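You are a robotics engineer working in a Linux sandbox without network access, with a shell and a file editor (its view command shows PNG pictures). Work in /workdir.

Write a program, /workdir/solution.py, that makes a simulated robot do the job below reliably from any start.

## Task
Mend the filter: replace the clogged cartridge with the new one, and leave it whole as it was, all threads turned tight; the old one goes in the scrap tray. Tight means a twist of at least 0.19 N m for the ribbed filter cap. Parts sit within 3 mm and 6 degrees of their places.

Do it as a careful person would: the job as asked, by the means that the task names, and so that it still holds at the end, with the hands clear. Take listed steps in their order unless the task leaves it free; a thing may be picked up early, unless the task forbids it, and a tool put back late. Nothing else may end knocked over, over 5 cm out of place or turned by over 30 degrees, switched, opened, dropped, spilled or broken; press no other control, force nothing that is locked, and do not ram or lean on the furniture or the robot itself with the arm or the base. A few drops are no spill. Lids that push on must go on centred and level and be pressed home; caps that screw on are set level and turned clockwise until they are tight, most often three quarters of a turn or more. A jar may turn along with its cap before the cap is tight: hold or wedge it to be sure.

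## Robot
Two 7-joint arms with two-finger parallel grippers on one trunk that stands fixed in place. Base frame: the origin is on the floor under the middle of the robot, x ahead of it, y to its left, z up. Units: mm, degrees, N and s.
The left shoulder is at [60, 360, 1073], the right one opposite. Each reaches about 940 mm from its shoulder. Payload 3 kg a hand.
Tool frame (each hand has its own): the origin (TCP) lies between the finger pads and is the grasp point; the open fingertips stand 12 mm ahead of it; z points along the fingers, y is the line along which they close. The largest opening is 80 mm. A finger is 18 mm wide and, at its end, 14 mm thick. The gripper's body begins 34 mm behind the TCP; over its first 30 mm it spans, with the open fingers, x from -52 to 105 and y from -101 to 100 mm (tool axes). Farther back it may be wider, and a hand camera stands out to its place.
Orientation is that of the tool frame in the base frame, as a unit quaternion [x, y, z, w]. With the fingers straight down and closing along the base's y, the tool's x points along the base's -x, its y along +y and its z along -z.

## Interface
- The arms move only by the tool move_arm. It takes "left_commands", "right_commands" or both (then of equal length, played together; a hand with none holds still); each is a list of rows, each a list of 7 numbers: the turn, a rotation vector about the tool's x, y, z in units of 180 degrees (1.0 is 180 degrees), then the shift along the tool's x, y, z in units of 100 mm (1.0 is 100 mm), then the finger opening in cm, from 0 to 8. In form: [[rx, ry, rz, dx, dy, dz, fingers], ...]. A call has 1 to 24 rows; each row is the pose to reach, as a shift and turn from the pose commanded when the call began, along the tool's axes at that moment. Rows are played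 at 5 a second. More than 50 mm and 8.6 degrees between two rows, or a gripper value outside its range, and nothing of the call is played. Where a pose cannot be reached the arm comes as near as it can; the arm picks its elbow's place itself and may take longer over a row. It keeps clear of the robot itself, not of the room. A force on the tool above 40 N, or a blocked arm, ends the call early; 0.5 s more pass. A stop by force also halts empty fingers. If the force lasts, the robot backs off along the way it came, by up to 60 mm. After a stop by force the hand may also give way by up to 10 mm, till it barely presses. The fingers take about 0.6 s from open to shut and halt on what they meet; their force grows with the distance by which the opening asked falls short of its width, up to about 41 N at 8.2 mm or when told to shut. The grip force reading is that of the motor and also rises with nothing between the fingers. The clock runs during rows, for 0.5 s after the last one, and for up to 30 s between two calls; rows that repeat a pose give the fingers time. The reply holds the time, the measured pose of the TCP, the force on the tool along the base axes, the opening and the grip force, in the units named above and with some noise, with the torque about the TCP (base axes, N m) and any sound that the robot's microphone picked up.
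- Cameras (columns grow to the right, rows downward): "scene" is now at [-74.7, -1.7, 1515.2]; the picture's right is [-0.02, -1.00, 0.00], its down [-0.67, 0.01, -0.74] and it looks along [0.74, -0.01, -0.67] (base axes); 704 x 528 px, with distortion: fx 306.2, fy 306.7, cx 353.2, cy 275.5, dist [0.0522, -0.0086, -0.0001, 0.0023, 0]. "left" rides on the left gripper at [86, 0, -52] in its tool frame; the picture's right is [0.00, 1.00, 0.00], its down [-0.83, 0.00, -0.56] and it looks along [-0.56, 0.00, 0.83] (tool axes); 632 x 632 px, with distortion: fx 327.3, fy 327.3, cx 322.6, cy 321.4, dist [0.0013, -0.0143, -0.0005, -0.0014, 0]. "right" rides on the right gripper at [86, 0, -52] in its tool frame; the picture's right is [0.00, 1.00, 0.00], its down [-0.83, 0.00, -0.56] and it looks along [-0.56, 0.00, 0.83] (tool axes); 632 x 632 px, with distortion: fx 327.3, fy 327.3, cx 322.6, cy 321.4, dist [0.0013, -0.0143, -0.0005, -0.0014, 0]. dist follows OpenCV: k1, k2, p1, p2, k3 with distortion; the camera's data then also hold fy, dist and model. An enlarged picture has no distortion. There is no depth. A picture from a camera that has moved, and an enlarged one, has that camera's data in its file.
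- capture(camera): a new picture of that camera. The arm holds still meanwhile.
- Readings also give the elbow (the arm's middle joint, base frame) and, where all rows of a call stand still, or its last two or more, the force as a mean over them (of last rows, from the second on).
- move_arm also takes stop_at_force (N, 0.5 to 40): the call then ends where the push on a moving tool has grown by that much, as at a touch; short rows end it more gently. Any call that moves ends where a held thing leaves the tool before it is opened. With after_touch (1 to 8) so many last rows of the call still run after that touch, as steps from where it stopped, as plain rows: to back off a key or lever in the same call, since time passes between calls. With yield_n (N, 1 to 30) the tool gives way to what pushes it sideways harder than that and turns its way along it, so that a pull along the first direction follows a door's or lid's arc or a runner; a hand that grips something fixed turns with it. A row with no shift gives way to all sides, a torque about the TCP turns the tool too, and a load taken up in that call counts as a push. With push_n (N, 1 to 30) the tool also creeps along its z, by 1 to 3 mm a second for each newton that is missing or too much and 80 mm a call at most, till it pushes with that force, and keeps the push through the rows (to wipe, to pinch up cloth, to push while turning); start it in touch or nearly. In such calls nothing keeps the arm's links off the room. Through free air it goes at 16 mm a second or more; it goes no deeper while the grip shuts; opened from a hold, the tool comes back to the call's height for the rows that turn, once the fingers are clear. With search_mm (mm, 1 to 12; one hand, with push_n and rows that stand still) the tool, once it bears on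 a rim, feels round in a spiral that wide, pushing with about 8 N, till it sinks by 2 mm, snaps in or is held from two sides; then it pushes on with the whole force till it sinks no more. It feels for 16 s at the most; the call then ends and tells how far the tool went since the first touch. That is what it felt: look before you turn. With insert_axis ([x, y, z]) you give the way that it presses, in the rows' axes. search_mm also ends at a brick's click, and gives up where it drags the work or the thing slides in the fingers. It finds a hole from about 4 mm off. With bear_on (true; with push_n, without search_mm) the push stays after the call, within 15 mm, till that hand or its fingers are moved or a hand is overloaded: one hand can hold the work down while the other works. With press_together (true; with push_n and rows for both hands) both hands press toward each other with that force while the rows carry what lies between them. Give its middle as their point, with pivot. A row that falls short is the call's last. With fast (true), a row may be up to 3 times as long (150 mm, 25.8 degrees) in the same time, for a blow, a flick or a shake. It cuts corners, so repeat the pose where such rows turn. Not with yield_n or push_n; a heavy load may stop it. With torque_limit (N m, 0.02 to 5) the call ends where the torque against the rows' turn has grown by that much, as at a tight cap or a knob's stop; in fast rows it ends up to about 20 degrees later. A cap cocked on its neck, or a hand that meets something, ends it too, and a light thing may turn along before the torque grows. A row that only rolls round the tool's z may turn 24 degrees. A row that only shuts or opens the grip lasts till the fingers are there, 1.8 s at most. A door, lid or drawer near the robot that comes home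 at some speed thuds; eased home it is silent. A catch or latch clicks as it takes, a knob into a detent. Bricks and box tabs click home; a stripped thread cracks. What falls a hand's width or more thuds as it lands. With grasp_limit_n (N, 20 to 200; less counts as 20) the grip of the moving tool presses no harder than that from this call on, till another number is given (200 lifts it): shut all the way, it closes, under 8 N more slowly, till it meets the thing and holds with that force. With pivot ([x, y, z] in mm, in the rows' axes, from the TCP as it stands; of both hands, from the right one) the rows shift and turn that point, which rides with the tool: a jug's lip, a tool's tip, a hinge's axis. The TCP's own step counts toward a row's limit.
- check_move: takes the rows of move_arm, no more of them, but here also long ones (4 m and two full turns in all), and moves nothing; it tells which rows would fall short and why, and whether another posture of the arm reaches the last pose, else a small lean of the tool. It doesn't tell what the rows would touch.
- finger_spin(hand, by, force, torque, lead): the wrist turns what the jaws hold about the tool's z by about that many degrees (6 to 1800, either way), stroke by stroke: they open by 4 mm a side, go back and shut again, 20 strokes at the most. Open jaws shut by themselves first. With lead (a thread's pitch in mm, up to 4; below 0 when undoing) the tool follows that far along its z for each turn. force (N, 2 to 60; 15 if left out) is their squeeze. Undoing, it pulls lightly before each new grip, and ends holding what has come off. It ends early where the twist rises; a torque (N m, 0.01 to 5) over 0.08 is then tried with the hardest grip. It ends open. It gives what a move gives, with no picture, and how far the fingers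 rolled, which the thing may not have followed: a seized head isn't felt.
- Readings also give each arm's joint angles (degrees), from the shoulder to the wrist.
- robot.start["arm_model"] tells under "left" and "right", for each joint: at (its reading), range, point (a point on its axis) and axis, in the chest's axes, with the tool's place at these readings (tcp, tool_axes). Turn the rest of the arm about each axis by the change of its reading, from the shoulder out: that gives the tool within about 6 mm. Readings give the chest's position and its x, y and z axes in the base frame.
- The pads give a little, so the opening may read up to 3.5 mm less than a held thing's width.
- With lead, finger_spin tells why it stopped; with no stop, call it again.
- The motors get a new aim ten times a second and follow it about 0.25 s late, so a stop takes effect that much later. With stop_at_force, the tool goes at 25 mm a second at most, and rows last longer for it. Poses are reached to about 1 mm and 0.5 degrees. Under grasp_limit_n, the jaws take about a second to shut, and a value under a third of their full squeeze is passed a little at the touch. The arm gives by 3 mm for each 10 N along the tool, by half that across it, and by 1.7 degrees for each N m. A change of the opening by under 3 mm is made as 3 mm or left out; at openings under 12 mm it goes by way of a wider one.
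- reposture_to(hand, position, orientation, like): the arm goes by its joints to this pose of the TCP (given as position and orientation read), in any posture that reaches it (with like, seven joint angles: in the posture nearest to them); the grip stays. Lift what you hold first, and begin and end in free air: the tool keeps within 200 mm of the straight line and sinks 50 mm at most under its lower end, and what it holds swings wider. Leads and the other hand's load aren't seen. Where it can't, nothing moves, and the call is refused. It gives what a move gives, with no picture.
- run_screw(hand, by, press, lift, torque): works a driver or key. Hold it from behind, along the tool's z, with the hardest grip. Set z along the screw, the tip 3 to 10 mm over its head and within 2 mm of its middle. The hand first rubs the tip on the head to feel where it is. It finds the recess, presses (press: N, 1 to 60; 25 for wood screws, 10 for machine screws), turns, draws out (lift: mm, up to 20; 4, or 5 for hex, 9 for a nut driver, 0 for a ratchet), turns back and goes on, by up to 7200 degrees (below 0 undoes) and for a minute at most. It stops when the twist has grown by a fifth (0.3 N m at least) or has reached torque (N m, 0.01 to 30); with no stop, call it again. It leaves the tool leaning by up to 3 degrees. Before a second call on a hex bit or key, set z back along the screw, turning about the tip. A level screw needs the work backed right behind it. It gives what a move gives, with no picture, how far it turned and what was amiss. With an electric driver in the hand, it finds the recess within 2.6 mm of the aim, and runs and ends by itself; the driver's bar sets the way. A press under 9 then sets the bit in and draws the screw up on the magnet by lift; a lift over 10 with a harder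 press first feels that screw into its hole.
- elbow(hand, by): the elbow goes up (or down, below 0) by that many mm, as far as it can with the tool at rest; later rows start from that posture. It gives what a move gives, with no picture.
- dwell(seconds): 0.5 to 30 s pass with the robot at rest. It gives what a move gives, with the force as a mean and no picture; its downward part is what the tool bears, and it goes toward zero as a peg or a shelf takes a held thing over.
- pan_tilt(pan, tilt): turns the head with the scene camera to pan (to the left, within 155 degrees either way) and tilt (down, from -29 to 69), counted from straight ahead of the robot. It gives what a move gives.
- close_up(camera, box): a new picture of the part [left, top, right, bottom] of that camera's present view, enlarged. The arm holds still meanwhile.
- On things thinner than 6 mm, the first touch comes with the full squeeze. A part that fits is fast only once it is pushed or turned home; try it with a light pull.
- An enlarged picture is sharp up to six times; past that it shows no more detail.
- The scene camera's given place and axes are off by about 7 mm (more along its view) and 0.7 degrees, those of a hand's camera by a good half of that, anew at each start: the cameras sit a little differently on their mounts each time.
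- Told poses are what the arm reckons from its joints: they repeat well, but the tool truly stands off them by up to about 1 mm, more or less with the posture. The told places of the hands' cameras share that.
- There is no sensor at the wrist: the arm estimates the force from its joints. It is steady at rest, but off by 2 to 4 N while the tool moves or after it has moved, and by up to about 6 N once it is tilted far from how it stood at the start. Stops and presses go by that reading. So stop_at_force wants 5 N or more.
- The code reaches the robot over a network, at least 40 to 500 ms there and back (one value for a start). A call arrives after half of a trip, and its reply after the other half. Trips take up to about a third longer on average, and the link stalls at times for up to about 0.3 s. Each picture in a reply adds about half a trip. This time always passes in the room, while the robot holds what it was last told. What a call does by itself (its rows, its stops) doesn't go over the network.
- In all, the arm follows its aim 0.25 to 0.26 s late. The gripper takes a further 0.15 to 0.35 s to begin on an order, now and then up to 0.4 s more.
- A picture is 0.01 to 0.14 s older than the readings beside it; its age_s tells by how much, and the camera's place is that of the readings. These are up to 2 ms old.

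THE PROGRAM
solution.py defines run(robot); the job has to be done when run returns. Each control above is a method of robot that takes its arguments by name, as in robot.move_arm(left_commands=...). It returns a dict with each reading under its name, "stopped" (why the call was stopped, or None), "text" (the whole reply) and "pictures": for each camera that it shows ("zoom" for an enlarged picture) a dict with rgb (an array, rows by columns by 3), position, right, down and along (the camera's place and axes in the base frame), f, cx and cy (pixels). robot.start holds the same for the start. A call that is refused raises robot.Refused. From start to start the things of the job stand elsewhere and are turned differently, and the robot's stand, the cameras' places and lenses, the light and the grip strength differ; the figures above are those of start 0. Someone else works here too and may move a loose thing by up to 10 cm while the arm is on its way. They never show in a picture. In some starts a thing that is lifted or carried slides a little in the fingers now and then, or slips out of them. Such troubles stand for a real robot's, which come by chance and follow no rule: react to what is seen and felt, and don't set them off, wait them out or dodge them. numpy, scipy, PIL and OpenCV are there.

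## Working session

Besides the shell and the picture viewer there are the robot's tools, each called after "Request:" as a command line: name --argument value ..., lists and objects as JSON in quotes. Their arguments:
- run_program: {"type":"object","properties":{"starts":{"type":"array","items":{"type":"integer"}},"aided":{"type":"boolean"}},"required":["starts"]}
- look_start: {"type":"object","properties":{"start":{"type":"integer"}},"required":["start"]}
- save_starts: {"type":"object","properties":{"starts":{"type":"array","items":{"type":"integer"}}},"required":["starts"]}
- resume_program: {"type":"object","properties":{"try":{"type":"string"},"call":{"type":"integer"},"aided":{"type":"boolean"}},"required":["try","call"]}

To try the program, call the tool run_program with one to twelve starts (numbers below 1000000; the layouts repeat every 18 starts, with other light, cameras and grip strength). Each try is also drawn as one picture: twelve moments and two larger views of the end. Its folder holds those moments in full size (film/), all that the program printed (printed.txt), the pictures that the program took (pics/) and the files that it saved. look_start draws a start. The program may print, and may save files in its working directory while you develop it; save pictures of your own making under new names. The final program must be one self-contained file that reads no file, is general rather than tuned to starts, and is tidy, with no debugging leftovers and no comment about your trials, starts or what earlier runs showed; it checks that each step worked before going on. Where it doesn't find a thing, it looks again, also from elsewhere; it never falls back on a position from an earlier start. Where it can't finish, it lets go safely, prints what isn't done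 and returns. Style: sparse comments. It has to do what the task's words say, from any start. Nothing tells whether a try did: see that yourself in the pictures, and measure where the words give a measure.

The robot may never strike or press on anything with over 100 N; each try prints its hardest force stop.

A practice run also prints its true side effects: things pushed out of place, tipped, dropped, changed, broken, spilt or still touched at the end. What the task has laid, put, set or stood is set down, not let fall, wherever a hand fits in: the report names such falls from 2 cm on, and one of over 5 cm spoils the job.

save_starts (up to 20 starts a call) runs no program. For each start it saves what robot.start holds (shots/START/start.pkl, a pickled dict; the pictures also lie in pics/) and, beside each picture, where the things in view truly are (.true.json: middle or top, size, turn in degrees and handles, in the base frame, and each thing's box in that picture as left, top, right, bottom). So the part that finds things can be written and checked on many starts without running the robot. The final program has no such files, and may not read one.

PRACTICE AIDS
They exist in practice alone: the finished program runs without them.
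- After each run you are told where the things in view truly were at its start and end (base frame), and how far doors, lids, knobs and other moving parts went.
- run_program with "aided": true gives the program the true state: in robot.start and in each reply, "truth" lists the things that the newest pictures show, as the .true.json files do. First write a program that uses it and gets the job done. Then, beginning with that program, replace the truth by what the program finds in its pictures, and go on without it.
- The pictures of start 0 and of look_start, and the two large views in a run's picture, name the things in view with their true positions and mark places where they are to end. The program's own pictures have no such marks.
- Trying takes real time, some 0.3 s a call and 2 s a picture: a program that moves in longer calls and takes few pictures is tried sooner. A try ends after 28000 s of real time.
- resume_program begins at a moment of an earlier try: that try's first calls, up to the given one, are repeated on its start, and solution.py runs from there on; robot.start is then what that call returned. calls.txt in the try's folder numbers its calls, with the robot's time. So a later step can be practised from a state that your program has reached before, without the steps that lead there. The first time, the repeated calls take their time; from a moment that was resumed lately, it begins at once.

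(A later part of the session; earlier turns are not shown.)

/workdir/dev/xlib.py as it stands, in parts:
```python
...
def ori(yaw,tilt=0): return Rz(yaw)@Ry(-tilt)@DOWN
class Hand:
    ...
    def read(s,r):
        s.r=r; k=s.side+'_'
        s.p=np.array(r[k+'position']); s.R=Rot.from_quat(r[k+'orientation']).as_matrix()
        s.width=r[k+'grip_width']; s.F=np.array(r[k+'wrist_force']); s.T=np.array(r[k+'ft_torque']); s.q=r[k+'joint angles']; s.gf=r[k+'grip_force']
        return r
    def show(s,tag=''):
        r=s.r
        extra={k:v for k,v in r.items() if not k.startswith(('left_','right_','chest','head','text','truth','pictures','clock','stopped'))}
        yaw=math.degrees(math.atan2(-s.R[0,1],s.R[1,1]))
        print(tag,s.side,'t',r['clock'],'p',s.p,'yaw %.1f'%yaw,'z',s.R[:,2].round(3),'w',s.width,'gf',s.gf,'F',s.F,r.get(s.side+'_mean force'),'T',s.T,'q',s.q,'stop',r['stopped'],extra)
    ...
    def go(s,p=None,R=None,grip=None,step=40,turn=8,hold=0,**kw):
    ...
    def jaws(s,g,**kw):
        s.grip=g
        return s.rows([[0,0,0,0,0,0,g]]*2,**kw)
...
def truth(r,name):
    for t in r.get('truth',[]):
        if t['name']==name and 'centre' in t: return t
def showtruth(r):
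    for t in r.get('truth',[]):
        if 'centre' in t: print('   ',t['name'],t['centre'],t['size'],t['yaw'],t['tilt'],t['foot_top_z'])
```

```bash
cd /workdir; grep -v '^    ' runs/003_start1/printed.txt | cut -c1-220; cat > dev/mont.py <<'EOF'
import sys
from PIL import Image
def mont(files,out,cols=3,size=None):
    ims=[Image.open(f).convert('RGB') for f in files]
    if size: ims=[im.resize((size,int(im.height*size/im.width))) for im in ims]
    w=max(i.width for i in ims); h=max(i.height for i in ims)
    cols=min(cols,len(ims)); rows=(len(ims)+cols-1)//cols
    M=Image.new('RGB',(w*cols,h*rows))
    for k,i in enumerate(ims): M.paste(i,(w*(k%cols),h*(k//cols)))
    M.save(out)
if __name__=='__main__':
    mont(sys.argv[3:],'/tmp/m.png',int(sys.argv[1]),int(sys.argv[2]) or None)
EOF
ls runs/003_start1/pics; python3 dev/mont.py 2 0 runs/003_start1/pics/00[1-4]_right.png
```

```text
 left t 1.9 p [ 449.3  350.2 1119.9] yaw -0.0 z [ 0.002 -0.006 -1.   ] w 80.0 gf 0.0 F [ 2.   0.5 -0.3] None T [-0.02  0.23 -0.05] q [10.9, -30.4, -8.4, 141.1, -4.2, 69.0, 5.2] stop None {"left joints allow a turn about 
above right t 4.1 p [ 578.  -100.1  999.8] yaw -0.1 z [-0.002 -0.002 -1.   ] w 80.0 gf 0.0 F [-1.9  0.4 -0.6] None T [-0.26 -0.22 -0.08] q [14.0, 10.1, 13.2, 116.9, -3.0, 53.5, 28.8] stop None {"right joints allow a turn
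above right t 5.5 p [577.1 -99.1 935.4] yaw -0.0 z [ 0.  0. -1.] w 80.0 gf 0.1 F [0.2 0.1 0.4] None T [-0.22  0.19 -0.11] q [14.4, 15.5, 12.6, 120.0, -4.8, 45.0, 30.0] stop None {"right joints allow a turn about the tool
at right t 8.7 p [ 579.1 -100.2  894.9] yaw 80.4 z [-0.001  0.002 -1.   ] w 80.0 gf 0.0 F [-0.7 -0.7 -0.5] None T [-0.16 -0.13 -0.12] q [4.2, 21.0, 22.7, 120.5, -12.1, 40.6, -45.7] stop None {"right joints allow a turn a
shut right t 11.2 p [ 577.9 -100.4  894. ] yaw 80.2 z [-0.001  0.002 -1.   ] w 54.4 gf 25.0 F [-3.8 -1.3 -0.2] [-2.96, -1.16, -0.36] T [ 0.    0.14 -0.03] q [4.2, 21.0, 22.7, 120.7, -12.0, 40.5, -45.5] stop None {"right 
roll right t 12.8 p [ 578.1 -100.4  894.2] yaw 94.5 z [-0.004  0.001 -1.   ] w 54.4 gf 25.4 F [-4.2 -0.4  1.6] None T [ 0.02  0.13 -0.3 ] q [2.0, 21.4, 25.0, 120.5, -13.3, 40.8, -58.8] stop None {"right joints allow a tu
roll right t 14.1 p [ 578.3 -100.4  894.3] yaw 110.0 z [-0.002  0.001 -1.   ] w 54.4 gf 25.0 F [-4.2  0.   0.9] None T [-0.03  0.28 -0.19] q [-0.4, 21.9, 27.5, 120.4, -14.9, 41.1, -73.3] stop None {"right joints allow a 
roll right t 15.4 p [ 578.4 -100.3  894.4] yaw 125.1 z [-0.002  0.001 -1.   ] w 54.4 gf 25.4 F [-3.3  0.3  0.6] None T [-0.21  0.35 -0.04] q [-2.8, 22.4, 29.9, 120.3, -16.6, 41.5, -87.2] stop None {"right joints allow a 
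roll right t 16.7 p [ 578.4 -100.3  894.8] yaw 140.1 z [-0.003 -0.001 -1.   ] w 54.4 gf 25.2 F [-1.5  2.6 -0.2] None T [-0.12  0.14 -0.07] q [-5.1, 23.0, 32.4, 120.2, -18.3, 41.8, -101.1] stop None {"right joints allow a
roll right t 18.3 p [ 578.5 -100.2  895. ] yaw 155.2 z [-0.    -0.002 -1.   ] w 54.4 gf 25.3 F [-0.2  4.1 -0.3] None T [-0.27 -0.02 -0.01] q [-7.6, 23.6, 34.9, 120.0, -20.0, 42.1, -115.1] stop None {"right joints allow a
roll right t 19.6 p [ 578.5 -100.   895.1] yaw 170.2 z [-0.    -0.002 -1.   ] w 54.4 gf 25.2 F [-1.5  3.4 -0.8] None T [-0.27 -0.01  0.04] q [-10.0, 24.4, 37.4, 119.9, -21.9, 42.5, -128.8] stop None {"right joints allow 
roll right t 20.9 p [578.5 -99.9 895.2] yaw -175.0 z [ 0.    -0.002 -1.   ] w 54.4 gf 25.1 F [-0.6  3.  -0.8] None T [-0.24 -0.09 -0.15] q [-12.3, 25.2, 40.0, 119.8, -23.8, 43.0, -142.4] stop None {"right joints allow a 
roll right t 22.2 p [578.6 -99.7 895.1] yaw -159.9 z [ 0.    -0.002 -1.   ] w 54.4 gf 25.0 F [-1.3  2.4  1.1] None T [-0.15 -0.03 -0.07] q [-14.8, 26.2, 42.6, 119.6, -25.8, 43.5, -156.2] stop None {"right joints allow a 
roll right t 23.8 p [578.5 -99.5 895.3] yaw -144.7 z [ 0.001 -0.002 -1.   ] w 54.4 gf 24.8 F [-2.   2.4  2.2] None T [-0.19 -0.19 -0.15] q [-17.2, 27.2, 45.2, 119.5, -28.0, 44.1, -169.8] stop None {"right joints allow a 
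roll right t 25.1 p [578.4 -99.4 895.4] yaw -129.7 z [ 0.001 -0.002 -1.   ] w 54.4 gf 25.3 F [-0.6  2.2  3.2] None T [-0.25  0.04 -0.1 ] q [-19.7, 28.5, 47.9, 119.3, -30.2, 44.8, -183.4] stop None {"right joints allow a 
roll right t 26.4 p [578.3 -99.3 895.5] yaw -114.6 z [ 0.001 -0.002 -1.   ] w 54.4 gf 24.8 F [-4.6  2.7  3. ] None T [-0.22 -0.18 -0.1 ] q [-22.1, 29.9, 50.5, 119.1, -32.6, 45.7, -196.9] stop None {"right joints allow a 
roll right t 27.7 p [578.1 -99.3 895.6] yaw -100.1 z [ 0.003 -0.    -1.   ] w 54.4 gf 25.2 F [-3.1  5.4  2.3] None T [-0.29 -0.09 -0.05] q [-26.9, 33.4, 56.0, 118.6, -38.0, 47.9, -208.2] stop None {"right joints allow a 
000_left.json
000_left.png
000_right.json
000_right.png
000_scene.json
000_scene.png
003_right.json
003_right.png
006_right.json
006_right.png
008_right.json
008_right.png
011_right.json
011_right.png
017_scene.json
017_scene.png
023_scene.json
023_scene.png
029_scene.json
029_scene.png
030_right.json
030_right.png
```

View /tmp/m.png

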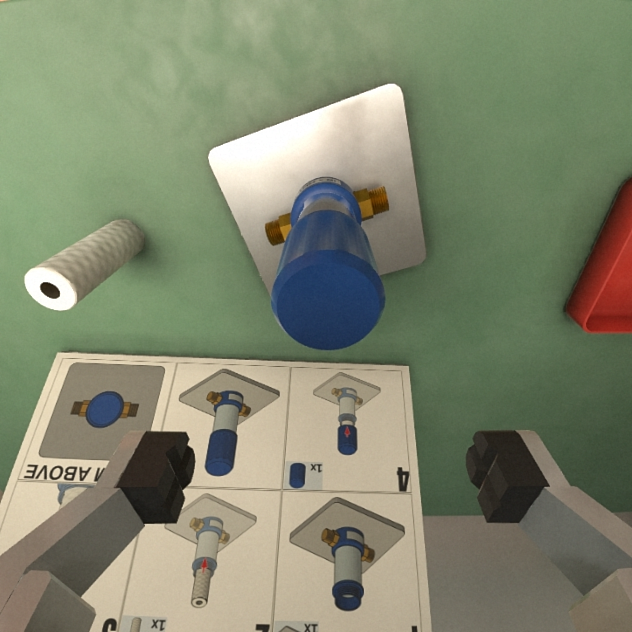

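```bash
cd /workdir; cat > dev/x1.py <<'EOF'
def run(robot):
    h=Hand(robot,'right'); L=Hand(robot,'left')
    c=np.array(truth(robot.start,'ribbed filter cap')['centre'])
    L.go([450,350,1120],hold=2)
    h.go([c[0],c[1],1000],ori(0),hold=2); h.show('above')
    h.go([c[0],c[1],895],ori(0),hold=2); h.show('at')
    robot.capture(camera='right')
    for k in range(6):
        r=h.read(robot.finger_spin(hand='right',by=-240,force=40,lead=-3,torque=1.0)); h.show('spin'); print(r['text'][:300]); 
        t=truth(robot.capture(camera='scene'),'ribbed filter cap'); print(t)
        if h.width<58 and h.gf>5: break
    h.jaws(0); h.show('shut')
    robot.capture(camera='right')
    h.go(h.p+[0,0,70],stop_at_force=12,hold=2); h.show('lift')
    showtruth(robot.capture(camera='right'))
    h.go([480,-300,h.p[2]],hold=2)
    h.go([480,-300,800],hold=2)
    h.go([480,-300,770],stop_at_force=6,step=5); h.show('down')
    h.jaws(8); h.go(h.p+[0,0,200],hold=2)
    showtruth(robot.capture(camera='right'))
    h.go([c[0],c[1],960],ori(0),hold=2)
    showtruth(robot.capture(camera='right'))
    robot.close_up(camera='right',box=[200,200,440,440])
    h.go([c[0]-60,c[1],920],ori(0,40),hold=2); h.show()
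    showtruth(robot.capture(camera='right'))
    robot.close_up(camera='right',box=[200,200,440,440])
    robot.close_up(camera='scene',box=[330,255,470,355])
EOF
cat dev/xlib.py dev/x1.py > solution.py
```

```text
(no output)
```

Request:
run_program --starts '[1]' --aided true

```text
start 1: the program ran to its end; ended at 133 s after 31 calls; force stops 0; side effects: none; picture: runs/004_start1/film.png
truly, at the start (base frame, mm): washer filter body middle [578.0, -100.0, 802.0], turned -73.0 degrees; cartridge middle [604.0, -290.0, 794.0], turned -173.0 degrees; ribbed filter cap middle [578.0, -100.0, 882.0], turned -73.0 degrees; clogged cartridge middle [578.0, -100.0, 837.0], turned -73.0 degrees; scrap tray top [620.0, 260.0, 744.0], turned -90.0 degrees; scrap tray middle [620.0, 260.0, 757.0], turned -90.0 degrees
truly, at the end (base frame, mm): washer filter body middle [578.0, -100.0, 802.0], turned -73.0 degrees; cartridge middle [604.0, -290.0, 794.0], turned -173.0 degrees; cartridge stopper middle [578.0, -100.0, 896.0], turned -73.0 degrees; ribbed filter cap middle [480.0, -300.0, 773.0], turned -4.0 degrees; clogged cartridge middle [578.0, -100.0, 837.0], turned -73.0 degrees; scrap tray top [620.0, 260.0, 744.0], turned -90.0 degrees; filter leaflet middle [850.0, -213.0, 873.0], turned -93.0 degrees; scrap tray middle [620.0, 260.0, 757.0], turned -90.0 degrees
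0] -93.0 0 [740.0, 1005.0]
    scrap tray [620.0, 260.0, 757.0] [200.0, 150.0, 35.0] -90.0 0 [740.0, 775.0]
down right t 124.8 p [ 480.7 -299.4  787.4] yaw -109.3 z [-0.006 -0.002 -1.   ] w 52.5 gf 25.2 F [-1.1  0.3  0.4] None T [-0.21 -0.15  0.04] q [-69.9, 50.2, 66.4, 142.7, -78.1, 46.1, -191.5] stop stopped in row 5 (right hand): the force on the tool changed by as much as was asked; the commanded pose now lies on the row's line, as far along as the tool got {"right joints allow a turn about the tool's z of": [360.0, -10.0]}
    washer filter body [578.0, -100.0, 802.0] [160.0, 150.0, 125.0] -73.0 0 [740.0, 865.0]
    cartridge [604.0, -290.0, 794.0] [34.0, 34.0, 108.0] -173.0 0 [740.0, 848.0]
    ribbed filter cap [480.0, -300.0, 773.0] [54.0, 54.0, 66.0] -4.0 0 [740.0, 806.0]
    clogged cartridge [578.0, -100.0, 837.0] [34.0, 34.0, 108.0] -73.0 0 [783.0, 891.0]
    filter leaflet [850.0, -213.0, 873.0] [420.0, 193.0, 265.0] -93.0 0 [740.0, 1005.0]
    scrap tray [620.0, 260.0, 757.0] [200.0, 150.0, 35.0] -90.0 0 [740.0, 775.0]
    washer filter body [578.0, -100.0, 802.0] [160.0, 150.0, 125.0] -73.0 0 [740.0, 865.0]
    cartridge [604.0, -290.0, 794.0] [34.0, 34.0, 108.0] -173.0 0 [740.0, 848.0]
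    ribbed filter cap [480.0, -300.0, 773.0] [54.0, 54.0, 66.0] -4.0 0 [740.0, 806.0]
    clogged cartridge [578.0, -100.0, 837.0] [34.0, 34.0, 108.0] -73.0 0 [783.0, 891.0]
    filter leaflet [850.0, -213.0, 873.0] [420.0, 193.0, 265.0] -93.0 0 [740.0, 1005.0]
    scrap tray [620.0, 260.0, 757.0] [200.0, 150.0, 35.0] -90.0 0 [740.0, 775.0]
 right t 132.0 p [ 500.5 -253.6  981.2] yaw -85.1 z [-0.006 -0.003 -1.   ] w 79.4 gf 0.0 F [-0.7 -0.1  0.7] None T [-0.15  0.06 -0.01] q [-69.2, 98.5, 108.8, 135.4, -82.3, 109.5, -208.8] stop None {'right hand out of reach, approached as far as the arm can': 'row 1 (row 1: joint 2, 7 at its end (1 is at the shoulder); short by 11.0 mm and 7.0 degrees)', "right joints allow a turn about the tool's z of": [330.0, 0.0]}
    washer filter body [578.0, -100.0, 802.0] [160.0, 150.0, 125.0] -73.0 0 [740.0, 865.0]
    cartridge [604.0, -290.0, 794.0] [34.0, 34.0, 108.0] -173.0 0 [740.0, 848.0]
    ribbed filter cap [480.0, -300.0, 773.0] [54.0, 54.0, 66.0] -4.0 0 [740.0, 806.0]
    clogged cartridge [578.0, -100.0, 837.0] [34.0, 34.0, 108.0] -73.0 0 [783.0, 891.0]
    filter leaflet [850.0, -213.0, 873.0] [420.0, 193.0, 265.0] -93.0 0 [740.0, 1005.0]
    scrap tray [620.0, 260.0, 757.0] [200.0, 150.0, 35.0] -90.0 0 [740.0, 775.0]
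```

```bash
cd /workdir; d=$(ls -d runs/* | tail -1); cut -c1-330 $d/printed.txt | grep -v '^left_\|^right_\|^clock\|scrap tray\|leaflet\|washer filter'; ls $d/pics/*.png
```

```text
above right t 4.9 p [ 577.9 -100.2  999.8] yaw -0.0 z [ 0.  0. -1.] w 80.0 gf 0.0 F [-1.2  0.  -0.4] [-1.12, 0.21, -0.72] T [-0.05 -0.14 -0.03] q [13.9, 9.9, 13.2, 117.1, -2.8, 53.3, 28.6] stop None {"right joints allow a turn about the tool's z of": [90.0, -240.0]}
at right t 6.6 p [577.9 -99.3 895.1] yaw -0.0 z [ 0.  0. -1.] w 80.0 gf 0.0 F [-0.4 -0.3  0. ] [-0.19, -0.16, -0.44] T [-0.12  0.    0.04] q [14.9, 19.7, 11.9, 120.7, -6.2, 40.1, 30.9] stop None {"right joints allow a turn about the tool's z of": [100.0, -270.0]}
spin right t 18.8 p [578.1 -99.8 897.3] yaw -119.7 z [ 0.  0. -1.] w 67.8 gf 0.0 F [-0.7 -0.5 -0.5] [-0.74, -0.44, -0.5] T [-0.02  0.04 -0.04] q [-22.5, 29.7, 50.9, 119.2, -32.4, 45.9, -192.0] stop None {'fingers rolled': -240.0, 'strokes': 2}
{'name': 'ribbed filter cap', 'centre': [578.0, -100.0, 884.0], 'size': [54.0, 54.0, 66.0], 'yaw': 167.0, 'tilt': 0, 'foot_top_z': [851.0, 917.0]}
spin right t 50.9 p [578.  -99.7 899.6] yaw 120.7 z [ 0.002 -0.001 -1.   ] w 67.8 gf 0.2 F [-0.3  0.2  0.6] [-0.33, 0.2, 0.54] T [-0.19  0.05 -0.12] q [-2.2, 21.6, 29.5, 120.4, -15.9, 41.8, -83.1] stop None {'fingers rolled': -240.0, 'strokes': 3}
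{'name': 'ribbed filter cap', 'centre': [578.0, -100.0, 886.0], 'size': [54.0, 54.0, 66.0], 'yaw': 46.0, 'tilt': 0, 'foot_top_z': [853.0, 919.0]}
spin right t 74.6 p [578.3 -99.8 901.8] yaw -179.2 z [ 0.002  0.    -1.   ] w 67.5 gf 0.0 F [-1.3  0.  -0.2] [-1.28, -0.04, -0.23] T [ 0.01 -0.1  -0.09] q [-11.5, 23.8, 39.1, 120.0, -21.9, 43.2, -139.3] stop None {'fingers rolled': -240.0, 'strokes': 3}
{'name': 'ribbed filter cap', 'centre': [578.0, -100.0, 888.0], 'size': [54.0, 54.0, 66.0], 'yaw': -74.0, 'tilt': 0, 'foot_top_z': [855.0, 921.0]}
spin right t 95.1 p [ 577.9 -100.2  904.3] yaw -119.2 z [-0.002 -0.001 -1.   ] w 66.6 gf 0.1 F [-1.   0.2 -0.7] [-1.0, 0.1, -0.68] T [-0.19 -0.02 -0.12] q [-20.9, 27.6, 49.3, 119.3, -29.2, 45.9, -194.6] stop None {'fingers rolled': -240.0, 'strokes': 2}
l
{'name': 'ribbed filter cap', 'centre': [578.0, -100.0, 890.0], 'size': [54.0, 54.0, 66.0], 'yaw': 166.0, 'tilt': 0, 'foot_top_z': [857.0, 923.0]}
spin right t 112.9 p [578.4 -99.9 909.9] yaw -109.4 z [-0.007 -0.    -1.   ] w 52.5 gf 24.7 F [-0.9  0.  -1.3] None T [-0.15  0.05 -0.05] q [-22.4, 27.9, 51.1, 118.9, -29.6, 47.1, -204.3] stop it has come off its thread and is still held {'fingers rolled': -190.0, 'strokes': 2}
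{'name': 'ribbed filter cap', 'centre': [578.0, -100.0, 896.0], 'size': [54.0, 54.0, 66.0], 'yaw': -4.0, 'tilt': 1, 'foot_top_z': [863.0, 930.0]}
shut right t 114.2 p [578.4 -99.9 909.9] yaw -109.4 z [-0.007 -0.    -1.   ] w 52.5 gf 24.7 F [-0.9  0.  -1.3] [-0.86, 0.05, -1.28] T [-0.16  0.06 -0.05] q [-22.4, 27.9, 51.1, 118.9, -29.6, 47.1, -204.3] stop None {"right joints allow a turn about the tool's z of": [350.0, -20.0]}
lift right t 118.4 p [ 578.1 -100.1  980.5] yaw -109.4 z [-0.007 -0.    -1.   ] w 52.5 gf 25.2 F [-0.9 -1.2 -1.3] [-1.02, -1.06, -1.28] T [ 0.06 -0.03 -0.14] q [-33.6, 24.7, 64.6, 116.6, -26.9, 55.7, -205.8] stop None {"right joints allow a turn about the tool's z of": [340.0, -20.0]}
    cartridge [604.0, -290.0, 794.0] [34.0, 34.0, 108.0] -173.0 0 [740.0, 848.0]
    cartridge stopper [578.0, -100.0, 896.0] [33.0, 33.0, 27.0] -73.0 0 [883.0, 910.0]
    ribbed filter cap [578.0, -100.0, 967.0] [54.0, 54.0, 66.0] -4.0 1 [933.0, 1000.0]
    clogged cartridge [578.0, -100.0, 837.0] [34.0, 34.0, 108.0] -73.0 0 [783.0, 891.0]
down right t 124.8 p [ 480.7 -299.4  787.4] yaw -109.3 z [-0.006 -0.002 -1.   ] w 52.5 gf 25.2 F [-1.1  0.3  0.4] None T [-0.21 -0.15  0.04] q [-69.9, 50.2, 66.4, 142.7, -78.1, 46.1, -191.5] stop stopped in row 5 (right hand): the force on the tool changed by as much as was asked; the commanded pose now lies on the row's line, a
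    cartridge [604.0, -290.0, 794.0] [34.0, 34.0, 108.0] -173.0 0 [740.0, 848.0]
    ribbed filter cap [480.0, -300.0, 773.0] [54.0, 54.0, 66.0] -4.0 0 [740.0, 806.0]
    clogged cartridge [578.0, -100.0, 837.0] [34.0, 34.0, 108.0] -73.0 0 [783.0, 891.0]
    cartridge [604.0, -290.0, 794.0] [34.0, 34.0, 108.0] -173.0 0 [740.0, 848.0]
    ribbed filter cap [480.0, -300.0, 773.0] [54.0, 54.0, 66.0] -4.0 0 [740.0, 806.0]
    clogged cartridge [578.0, -100.0, 837.0] [34.0, 34.0, 108.0] -73.0 0 [783.0, 891.0]
 right t 132.0 p [ 500.5 -253.6  981.2] yaw -85.1 z [-0.006 -0.003 -1.   ] w 79.4 gf 0.0 F [-0.7 -0.1  0.7] None T [-0.15  0.06 -0.01] q [-69.2, 98.5, 108.8, 135.4, -82.3, 109.5, -208.8] stop None {'right hand out of reach, approached as far as the arm can': 'row 1 (row 1: joint 2, 7 at its end (1 is at the shoulder); short by 1
    cartridge [604.0, -290.0, 794.0] [34.0, 34.0, 108.0] -173.0 0 [740.0, 848.0]
    ribbed filter cap [480.0, -300.0, 773.0] [54.0, 54.0, 66.0] -4.0 0 [740.0, 806.0]
    clogged cartridge [578.0, -100.0, 837.0] [34.0, 34.0, 108.0] -73.0 0 [783.0, 891.0]
runs/004_start1/pics/000_left.png
runs/004_start1/pics/000_right.png
runs/004_start1/pics/000_scene.png
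runs/004_start1/pics/005_right.png
runs/004_start1/pics/008_scene.png
runs/004_start1/pics/011_scene.png
runs/004_start1/pics/014_scene.png
runs/004_start1/pics/017_scene.png
runs/004_start1/pics/020_scene.png
runs/004_start1/pics/022_right.png
runs/004_start1/pics/024_right.png
runs/004_start1/pics/032_right.png
runs/004_start1/pics/034_right.png
runs/004_start1/pics/035_zoom.png
runs/004_start1/pics/037_right.png
runs/004_start1/pics/038_zoom.png
runs/004_start1/pics/039_zoom.png
```

```bash
cd /workdir; p=runs/004_start1/pics; python3 dev/mont.py 3 0 $p/005_right.png $p/022_right.png $p/024_right.png $p/032_right.png $p/034_right.png $p/039_zoom.png; cat runs/004_start1/calls.txt | tr '\n' ';'
```

```text
1 2.2 s move_arm;2 4.9 s move_arm;3 6.6 s move_arm;4 6.8 s capture;5 18.8 s finger_spin;6 18.9 s capture;7 50.9 s finger_spin;8 51.1 s capture;9 74.6 s finger_spin;10 74.8 s capture;11 95.1 s finger_spin;12 95.3 s capture;13 112.9 s finger_spin;14 113.0 s capture;15 114.2 s move_arm;16 114.4 s capture;17 118.4 s move_arm;18 118.6 s capture;19 121.0 s move_arm;20 123.1 s move_arm;21 124.8 s move_arm;22 126.2 s move_arm;23 128.5 s move_arm;24 128.7 s capture;25 130.5 s move_arm;26 130.7 s capture;27 131.0 s close_up;28 132.0 s move_arm;29 132.2 s capture;30 132.5 s close_up;31 132.8 s close_up;
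```

View /tmp/m.png

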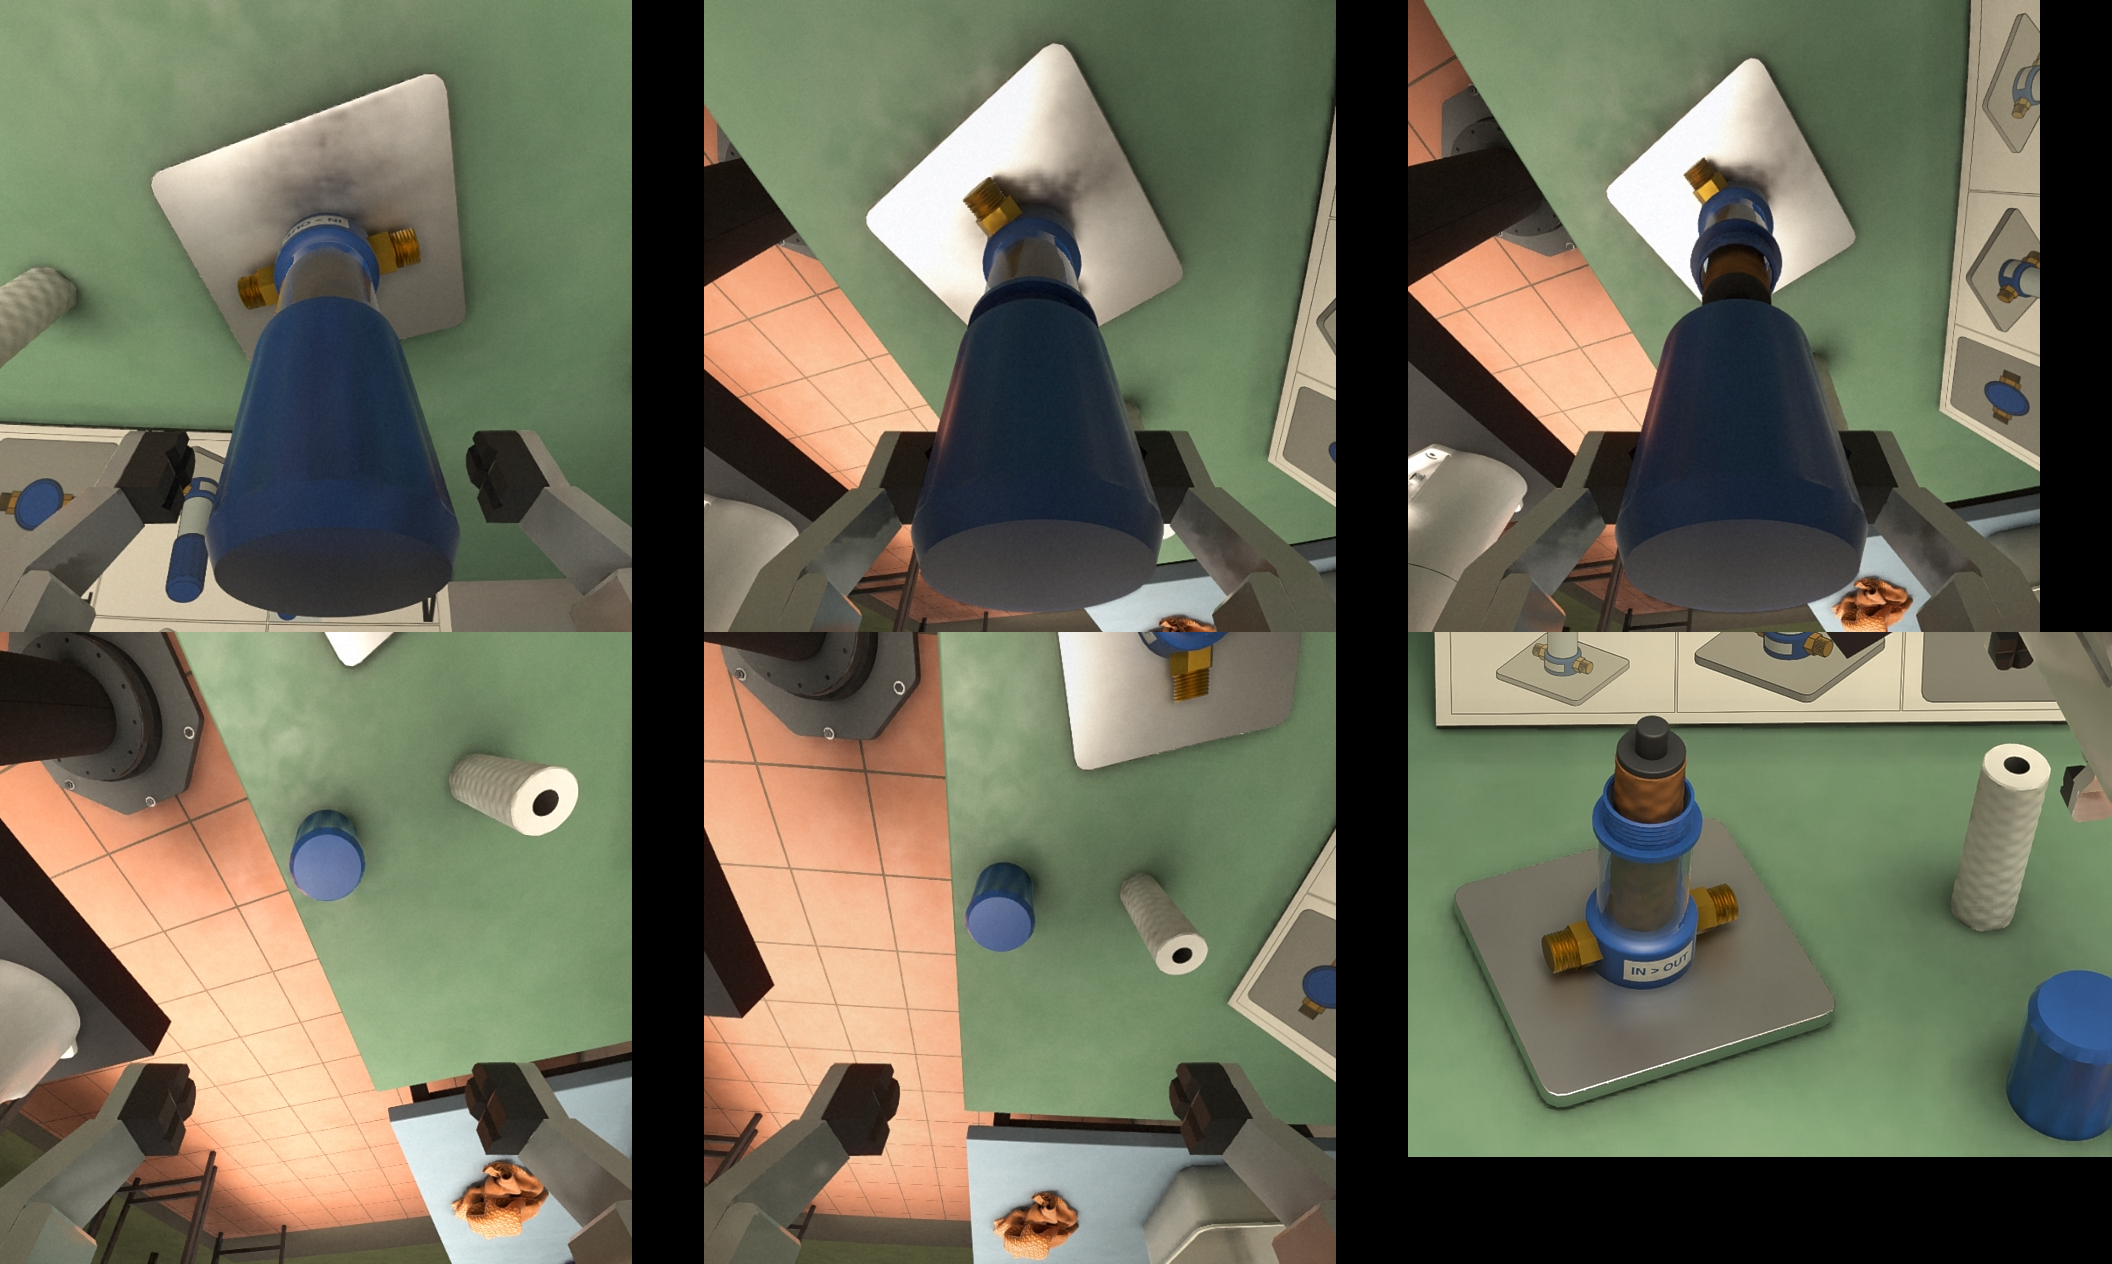

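```bash
cd /workdir; cat > dev/kin.py <<'EOF'
import numpy as np, pickle, json
from scipy.spatial.transform import Rotation as Rot
from scipy.optimize import least_squares
exec(open('dev/xlib.py').read())
def fk(m,q):
    R=np.eye(3); t=np.array([0,0,1073.])
    for a,p,d in zip(np.array(m['axis']),np.array(m['point']),np.array(q)-m['at']):
        r=Rot.from_rotvec(a/np.linalg.norm(a)*np.radians(d)).as_matrix()
        t=t+R@(p-r@p); R=R@r
    return R@np.array(m['tcp'])+t, R@np.array(m['tool_axes']).T
def ik(m,p,R,q0=None):
    q0=np.array(m['at'] if q0 is None else q0); lo,hi=np.array(m['range']).T
    def f(q):
        a,b=fk(m,q); return np.r_[a-p,5*Rot.from_matrix(b.T@R).as_rotvec(degrees=True),0.01*(q-q0)]
    s=least_squares(f,q0,bounds=(lo+3,hi-3)); return s.x,np.linalg.norm(s.fun[:3]),np.linalg.norm(s.fun[3:6])/5
if __name__=='__main__':
    d=pickle.load(open('shots/0/start.pkl','rb')); M=d['arm_model']
    for i in range(18):
        T={t['name']:np.array(t['centre']) for t in json.load(open(f'shots/{i}/pics/000_scene.true.json'))['things'] if 'centre' in t}
        out=[]
        for side,n,z in [('right','washer filter body',895),('right','washer filter body',985),('left','washer filter body',880),('right','cartridge',835),('left','scrap tray',840)]:
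            sh=np.array([60,360 if side=='left' else -360]); v=T[n][:2]-sh; yaw=np.degrees(np.arctan2(v[1],v[0]))
            for tilt in (0,10,20,30,40,50):
                q,e,ea=ik(M[side],np.r_[T[n][:2],z],ori(yaw,tilt))
                if e<.5 and q[3]>38: break
            out.append(f'{np.linalg.norm(v):.0f}/t{tilt}/q4={q[3]:.0f}')
        print(i,*out)
EOF
python3 dev/kin.py
cat > dev/x1.py <<'EOF'
def run(robot):
    h=Hand(robot,'right'); L=Hand(robot,'left')
    def tr(*names):
        r=robot.capture(camera='right')
        for n in names:
            t=truth(r,n); print('    ',n,t and (t['centre'],t['yaw'],t['tilt'],t['foot_top_z']))
    S,O,N,C,B='cartridge stopper','clogged cartridge','cartridge','ribbed filter cap','washer filter body'
    c=np.array([578,-100.]); n=np.array([604,-290.])
    h.go(h.p,ori(-50),hold=2); h.go(h.p,ori(0),hold=2); h.show()
    h.go([*c,980],ori(0),hold=2); h.show('above'); tr(S)
    robot.close_up(camera='right',box=[220,220,420,420])
    h.go([*c,940],grip=4.5,hold=2); tr(S)
    h.go([*c,908],hold=2); h.show('at'); tr(S)
    h.jaws(0,grasp_limit_n=20); h.show('shut'); tr(S,O)
    for k in range(4):
        h.go(h.p+[0,0,3],hold=2); h.show('pull'); tr(S,O)
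    h.go(h.p+[0,0,30],hold=2); h.show('pull'); tr(S,O)
    robot.close_up(camera='right',box=[200,300,440,540])
    robot.close_up(camera='scene',box=[340,240,420,320])
    h.go([680,-230,950],hold=2); h.go([680,-230,790],hold=2)
    h.go([680,-230,750],step=3,stop_at_force=5); h.show('down'); tr(S)
    h.jaws(5); h.go(h.p+[0,0,40],hold=4); tr(S)
    robot.close_up(camera='right',box=[200,240,440,480])
    h.go([680,-230,950],grip=6,hold=2); h.go([*c,950],hold=2); tr(O)
    robot.close_up(camera='right',box=[200,240,440,480])
    h.go([*c,882],hold=2); h.jaws(0); h.show('shut'); tr(O)
    for k in range(3):
        h.go(h.p+[0,0,4],hold=2); h.show('pull'); tr(O)
    h.go(h.p+[0,0,90],hold=2); h.show('pull'); tr(O)
    h.go([520,60,985],hold=2); h.go([520,60,850],hold=2); h.go([520,60,820],step=3,stop_at_force=5); h.show('down'); tr(O)
    h.jaws(6); h.go([520,60,950],hold=2); tr(O)
    h.go([c[0]+60,c[1],920],ori(0),hold=2); tr(B)
    h.go([c[0]+86,c[1],920],ori(0),hold=2); tr(B); robot.close_up(camera='right',box=[200,0,440,240])
    h.go([c[0],c[1],920],ori(0),hold=2); tr(B); robot.close_up(camera='right',box=[200,200,440,440])
EOF
cat dev/xlib.py dev/x1.py > solution.py
```

```text
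0 721/t0/q4=84 721/t0/q4=80 835/t10/q4=42 614/t0/q4=113 618/t0/q4=112
1 580/t0/q4=121 580/t0/q4=118 693/t0/q4=92 548/t0/q4=128 569/t0/q4=123
2 697/t0/q4=91 697/t0/q4=88 731/t0/q4=80 728/t0/q4=81 677/t0/q4=97
3 730/t0/q4=80 730/t0/q4=76 864/t20/q4=44 661/t0/q4=101 668/t0/q4=100
4 787/t0/q4=54 787/t0/q4=46 771/t0/q4=63 638/t0/q4=107 662/t0/q4=101
5 616/t0/q4=113 616/t0/q4=110 783/t0/q4=57 505/t0/q4=136 532/t0/q4=131
6 727/t0/q4=81 727/t0/q4=78 766/t0/q4=66 600/t0/q4=116 677/t0/q4=97
7 616/t0/q4=113 616/t0/q4=110 617/t0/q4=112 598/t0/q4=117 512/t0/q4=135
8 691/t0/q4=93 691/t0/q4=90 704/t0/q4=89 638/t0/q4=107 580/t0/q4=121
9 788/t0/q4=53 788/t0/q4=45 881/t30/q4=50 644/t0/q4=106 710/t0/q4=87
10 780/t0/q4=58 780/t0/q4=52 756/t0/q4=70 870/t30/q4=55 610/t0/q4=114
11 738/t0/q4=77 738/t0/q4=73 776/t0/q4=61 572/t0/q4=123 618/t0/q4=112
12 659/t0/q4=102 659/t0/q4=99 819/t10/q4=56 457/t0/q4=146 580/t0/q4=121
13 726/t0/q4=82 726/t0/q4=78 718/t0/q4=85 610/t0/q4=114 562/t0/q4=125
14 724/t0/q4=83 724/t0/q4=79 670/t0/q4=99 590/t0/q4=118 612/t0/q4=114
15 622/t0/q4=111 622/t0/q4=108 758/t0/q4=70 483/t0/q4=141 580/t0/q4=121
16 763/t0/q4=67 763/t0/q4=62 883/t30/q4=49 630/t0/q4=109 677/t0/q4=97
17 771/t0/q4=63 771/t0/q4=57 719/t0/q4=84 634/t0/q4=108 660/t0/q4=102
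```

Request:
resume_program --try "runs/004_start1" --call 23 --aided true

```text
start 1: the program ran to its end; ended at 212 s after 80 calls; force stops 0; side effects: none; picture: runs/005_start1/film.png
truly, at the start (base frame, mm): washer filter body middle [578.0, -100.0, 802.0], turned -73.0 degrees; cartridge middle [604.0, -290.0, 794.0], turned -173.0 degrees; ribbed filter cap middle [578.0, -100.0, 882.0], turned -73.0 degrees; clogged cartridge middle [578.0, -100.0, 837.0], turned -73.0 degrees; scrap tray top [620.0, 260.0, 744.0], turned -90.0 degrees; scrap tray middle [620.0, 260.0, 757.0], turned -90.0 degrees
truly, at the end (base frame, mm): washer filter body middle [578.0, -100.0, 802.0], turned -73.0 degrees; cartridge middle [604.0, -290.0, 794.0], turned -173.0 degrees; cartridge stopper middle [513.0, -232.0, 754.0], turned -33.0 degrees; ribbed filter cap middle [480.0, -300.0, 773.0], turned -4.0 degrees; clogged cartridge middle [521.0, 60.0, 794.0], turned -73.0 degrees; scrap tray top [620.0, 260.0, 744.0], turned -90.0 degrees; scrap tray middle [620.0, 260.0, 757.0], turned -90.0 degrees; filter leaflet middle [850.0, -213.0, 873.0], turned -93.0 degrees
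 33.3 gf 19.8 F [-1.4 -1.5 -0.1] [-1.58, -1.46, -0.11] T [ 0.08 -0.08 -0.02] q [-43.3, 79.5, 87.0, 114.9, -83.1, 83.7, -193.1] stop None {"right joints allow a turn about the tool's z of": [340.0, -10.0]}
     clogged cartridge ([578.0, -100.0, 837.0], -73.0, 0, [783.0, 891.0])
pull right t 191.8 p [ 578.1 -100.   886.2] yaw -95.8 z [ 0.019 -0.021 -1.   ] w 33.3 gf 19.6 F [-2.5 -1.  -0.7] [-2.44, -1.09, -0.62] T [ 0.01 -0.15 -0.05] q [-43.3, 79.2, 87.3, 114.9, -82.7, 83.9, -193.2] stop None {"right joints allow a turn about the tool's z of": [340.0, -10.0]}
     clogged cartridge ([578.0, -100.0, 841.0], -73.0, 0, [787.0, 895.0])
pull right t 193.4 p [578.4 -99.9 889.6] yaw -95.8 z [ 0.019 -0.021 -1.   ] w 33.3 gf 19.6 F [-1.7 -0.8 -0.8] [-1.75, -0.75, -0.69] T [-0.13 -0.15 -0.08] q [-43.3, 79.0, 87.6, 114.9, -82.3, 84.0, -193.2] stop None {"right joints allow a turn about the tool's z of": [340.0, -10.0]}
     clogged cartridge ([578.0, -100.0, 844.0], -73.0, 0, [790.0, 898.0])
pull right t 195.0 p [ 578.2 -100.1  894.4] yaw -95.8 z [ 0.019 -0.021 -1.   ] w 33.3 gf 19.8 F [-1.8 -0.3 -0.9] [-1.82, -0.32, -0.63] T [-0.05 -0.06 -0.09] q [-43.4, 78.6, 88.1, 114.8, -81.8, 84.3, -193.3] stop None {"right joints allow a turn about the tool's z of": [340.0, -10.0]}
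     clogged cartridge ([578.0, -100.0, 849.0], -73.0, 0, [795.0, 903.0])
pull right t 197.0 p [ 577.9 -100.3  984.1] yaw -95.8 z [ 0.019 -0.021 -1.   ] w 33.3 gf 19.5 F [-1.5  0.2  0. ] [-1.66, 0.0, 0.46] T [-0.09 -0.17  0.01] q [-43.8, 74.6, 96.9, 112.3, -74.6, 91.1, -194.7] stop None {"right joints allow a turn about the tool's z of": [340.0, -10.0]}
     clogged cartridge ([578.0, -100.0, 939.0], -73.0, 0, [885.0, 993.0])
down right t 203.1 p [520.9  60.2 839.4] yaw -95.8 z [ 0.017 -0.022 -1.   ] w 33.3 gf 20.0 F [-0.5  0.2  0. ] None T [-0.15  0.01 -0.04] q [-19.8, 80.2, 80.7, 104.7, -83.9, 79.6, -180.5] stop stopped in row 6 (right hand): the force on the tool changed by as much as was asked; the commanded pose now lies on the row's line, as far along as the tool got {"right joints allow a turn about the tool's z of": [300.0, -20.0]}
     clogged cartridge ([521.0, 60.0, 794.0], -73.0, 0, [740.0, 848.0])
     clogged cartridge ([521.0, 60.0, 794.0], -73.0, 0, [740.0, 848.0])
     washer filter body ([578.0, -100.0, 802.0], -73.0, 0, [740.0, 865.0])
     washer filter body ([578.0, -100.0, 802.0], -73.0, 0, [740.0, 865.0])
     washer filter body ([578.0, -100.0, 802.0], -73.0, 0, [740.0, 865.0])
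```

```bash
cd /workdir; d=$(ls -d runs/* | tail -1); sed 's/{"right joints.*//' $d/printed.txt | cut -c1-260 ; ls $d/pics/*.png | xargs -n1 basename | tr '\n' ' '
```

```text
 right t 131.1 p [ 480.  -298.6  987.4] yaw -89.2 z [-0.006 -0.003 -1.   ] w 79.4 gf 0.1 F [-1.  -1.  -0.3] None T [-0.04 -0.06 -0.05] q [-78.1, 98.6, 110.1, 140.0, -79.8, 109.6, -208.7] stop None {'right hand out of reach, approached as far as the arm can': '
above right t 132.0 p [ 479.6 -296.3  987.7] yaw -88.5 z [-0.006 -0.003 -1.   ] w 79.4 gf 0.1 F [-0.9 -0.7  0. ] None T [-0.12  0.01  0.01] q [-77.9, 98.5, 110.0, 140.1, -79.7, 109.6, -208.9] stop None {'right hand out of reach, approached as far as the arm ca
     cartridge stopper None
     cartridge stopper ([578.0, -100.0, 896.0], -73.0, 0, [883.0, 910.0])
at right t 136.4 p [578.2 -99.9 908.3] yaw -88.7 z [-0.007 -0.007 -1.   ] w 44.5 gf 0.0 F [-1.3 -0.4  0. ] [-1.03, 0.01, -0.38] T [-0.16 -0.13 -0.01] q [-43.6, 82.4, 91.4, 114.0, -82.2, 88.6, -201.0] stop None 
     cartridge stopper ([578.0, -100.0, 896.0], -73.0, 0, [883.0, 910.0])
shut right t 139.0 p [578.2 -99.9 908.4] yaw -88.7 z [-0.007 -0.007 -1.   ] w 15.0 gf 17.1 F [-1.4 -0.4  0. ] [-1.39, -0.34, 0.04] T [-0.16 -0.11  0.  ] q [-43.6, 82.4, 91.4, 114.0, -82.2, 88.6, -201.0] stop None 
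     cartridge stopper ([578.0, -100.0, 897.0], -73.0, 0, [883.0, 910.0])
     clogged cartridge ([578.0, -100.0, 837.0], -73.0, 0, [783.0, 891.0])
pull right t 140.6 p [578.  -99.7 911.5] yaw -88.7 z [-0.007 -0.007 -1.   ] w 15.0 gf 17.1 F [-1.5 -0.1 -0.1] [-1.52, -0.17, 0.02] T [-0.27 -0.19 -0.15] q [-43.6, 82.2, 91.7, 113.9, -81.9, 88.7, -201.0] stop None 
     cartridge stopper ([578.0, -100.0, 900.0], -73.0, 0, [886.0, 913.0])
     clogged cartridge ([578.0, -100.0, 837.0], -73.0, 0, [783.0, 891.0])
pull right t 142.2 p [578.2 -99.9 914.2] yaw -88.7 z [-0.007 -0.007 -1.   ] w 15.0 gf 16.9 F [-1.2 -1.  -0.4] [-1.27, -0.9, -0.34] T [-0.07 -0.1  -0.29] q [-43.6, 81.9, 91.9, 113.8, -81.6, 88.9, -201.0] stop None 
     cartridge stopper ([578.0, -100.0, 902.0], -73.0, 0, [889.0, 916.0])
     clogged cartridge ([578.0, -100.0, 837.0], -73.0, 0, [783.0, 891.0])
pull right t 143.8 p [ 578.8 -100.2  916.7] yaw -88.7 z [-0.007 -0.007 -1.   ] w 15.0 gf 17.0 F [-1.1 -1.1 -0.1] [-1.05, -1.05, -0.14] T [-0.15 -0.01 -0.02] q [-43.5, 81.8, 92.1, 113.6, -81.4, 89.0, -201.2] stop None 
     cartridge stopper ([579.0, -100.0, 905.0], -73.0, 0, [891.0, 918.0])
     clogged cartridge ([578.0, -100.0, 837.0], -73.0, 0, [783.0, 891.0])
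pull right t 145.4 p [ 578.9 -100.   919.6] yaw -88.7 z [-0.007 -0.007 -1.   ] w 15.0 gf 16.9 F [-1.2 -0.9 -0.2] [-1.17, -0.89, -0.23] T [-0.14 -0.17 -0.13] q [-43.5, 81.6, 92.4, 113.6, -81.1, 89.2, -201.2] stop None 
     cartridge stopper ([579.0, -100.0, 908.0], -73.0, 0, [894.0, 921.0])
     clogged cartridge ([578.0, -100.0, 837.0], -73.0, 0, [783.0, 891.0])
pull right t 147.0 p [578.5 -99.8 950.3] yaw -88.7 z [-0.007 -0.007 -1.   ] w 15.0 gf 16.8 F [-0.8  0.1 -0.6] [-0.98, -0.04, -0.05] T [-0.16  0.08 -0.05] q [-43.5, 80.3, 95.5, 112.8, -78.7, 91.6, -201.4] stop None 
     cartridge stopper ([578.0, -100.0, 939.0], -73.0, 0, [925.0, 952.0])
     clogged cartridge ([578.0, -100.0, 837.0], -73.0, 0, [783.0, 891.0])
down right t 178.5 p [ 661.4 -218.8  813.9] yaw -95.8 z [ 0.019 -0.021 -1.   ] w 15.0 gf 17.3 F [ 0.6 -0.4  0.2] None T [-0.14  0.14 -0.09] q [-50.0, 83.6, 79.8, 106.1, -88.2, 78.8, -208.6] stop None {'right hand out of reach, approached as far as the arm can'
     cartridge stopper ([662.0, -219.0, 802.0], -80.0, 2, [788.0, 816.0])
     cartridge stopper ([701.0, -274.0, 754.0], -33.0, 35, [731.0, 777.0])
     clogged cartridge ([578.0, -100.0, 837.0], -73.0, 0, [783.0, 891.0])
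shut right t 190.2 p [ 578.1 -100.1  882.5] yaw -95.8 z [ 0.017 -0.022 -1.   ] w 33.3 gf 19.8 F [-1.4 -1.5 -0.1] [-1.58, -1.46, -0.11] T [ 0.08 -0.08 -0.02] q [-43.3, 79.5, 87.0, 114.9, -83.1, 83.7, -193.1] stop None 
     clogged cartridge ([578.0, -100.0, 837.0], -73.0, 0, [783.0, 891.0])
pull right t 191.8 p [ 578.1 -100.   886.2] yaw -95.8 z [ 0.019 -0.021 -1.   ] w 33.3 gf 19.6 F [-2.5 -1.  -0.7] [-2.44, -1.09, -0.62] T [ 0.01 -0.15 -0.05] q [-43.3, 79.2, 87.3, 114.9, -82.7, 83.9, -193.2] stop None 
     clogged cartridge ([578.0, -100.0, 841.0], -73.0, 0, [787.0, 895.0])
pull right t 193.4 p [578.4 -99.9 889.6] yaw -95.8 z [ 0.019 -0.021 -1.   ] w 33.3 gf 19.6 F [-1.7 -0.8 -0.8] [-1.75, -0.75, -0.69] T [-0.13 -0.15 -0.08] q [-43.3, 79.0, 87.6, 114.9, -82.3, 84.0, -193.2] stop None 
     clogged cartridge ([578.0, -100.0, 844.0], -73.0, 0, [790.0, 898.0])
pull right t 195.0 p [ 578.2 -100.1  894.4] yaw -95.8 z [ 0.019 -0.021 -1.   ] w 33.3 gf 19.8 F [-1.8 -0.3 -0.9] [-1.82, -0.32, -0.63] T [-0.05 -0.06 -0.09] q [-43.4, 78.6, 88.1, 114.8, -81.8, 84.3, -193.3] stop None 
     clogged cartridge ([578.0, -100.0, 849.0], -73.0, 0, [795.0, 903.0])
pull right t 197.0 p [ 577.9 -100.3  984.1] yaw -95.8 z [ 0.019 -0.021 -1.   ] w 33.3 gf 19.5 F [-1.5  0.2  0. ] [-1.66, 0.0, 0.46] T [-0.09 -0.17  0.01] q [-43.8, 74.6, 96.9, 112.3, -74.6, 91.1, -194.7] stop None 
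     clogged cartridge ([578.0, -100.0, 939.0], -73.0, 0, [885.0, 993.0])
down right t 203.1 p [520.9  60.2 839.4] yaw -95.8 z [ 0.017 -0.022 -1.   ] w 33.3 gf 20.0 F [-0.5  0.2  0. ] None T [-0.15  0.01 -0.04] q [-19.8, 80.2, 80.7, 104.7, -83.9, 79.6, -180.5] stop stopped in row 6 (right hand): the force on the tool changed by as m
     clogged cartridge ([521.0, 60.0, 794.0], -73.0, 0, [740.0, 848.0])
     clogged cartridge ([521.0, 60.0, 794.0], -73.0, 0, [740.0, 848.0])
     washer filter body ([578.0, -100.0, 802.0], -73.0, 0, [740.0, 865.0])
     washer filter body ([578.0, -100.0, 802.0], -73.0, 0, [740.0, 865.0])
     washer filter body ([578.0, -100.0, 802.0], -73.0, 0, [740.0, 865.0])
036_right.png 037_zoom.png 039_right.png 042_right.png 044_right.png 046_right.png 048_right.png 051_right.png 053_right.png 055_right.png 056_zoom.png 057_zoom.png 083_right.png 087_right.png 088_zoom.png 091_right.png 092_zoom.png 095_right.png 098_right.png 100_right.png 102_right.png 104_right.png 109_right.png 112_right.png 114_right.png 116_right.png 117_zoom.png 119_right.png 120_zoom.png 
```

```bash
cd /workdir; ls runs dev; p=runs/005_start1/pics; python3 dev/mont.py 3 600 $p/044_right.png $p/056_zoom.png $p/057_zoom.png $p/092_zoom.png $p/104_right.png $p/120_zoom.png
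```

```text
dev:
kin.py
mont.py
x1.py
xlib.py

runs:
002_start1
003_start1
004_start1
005_start1
```

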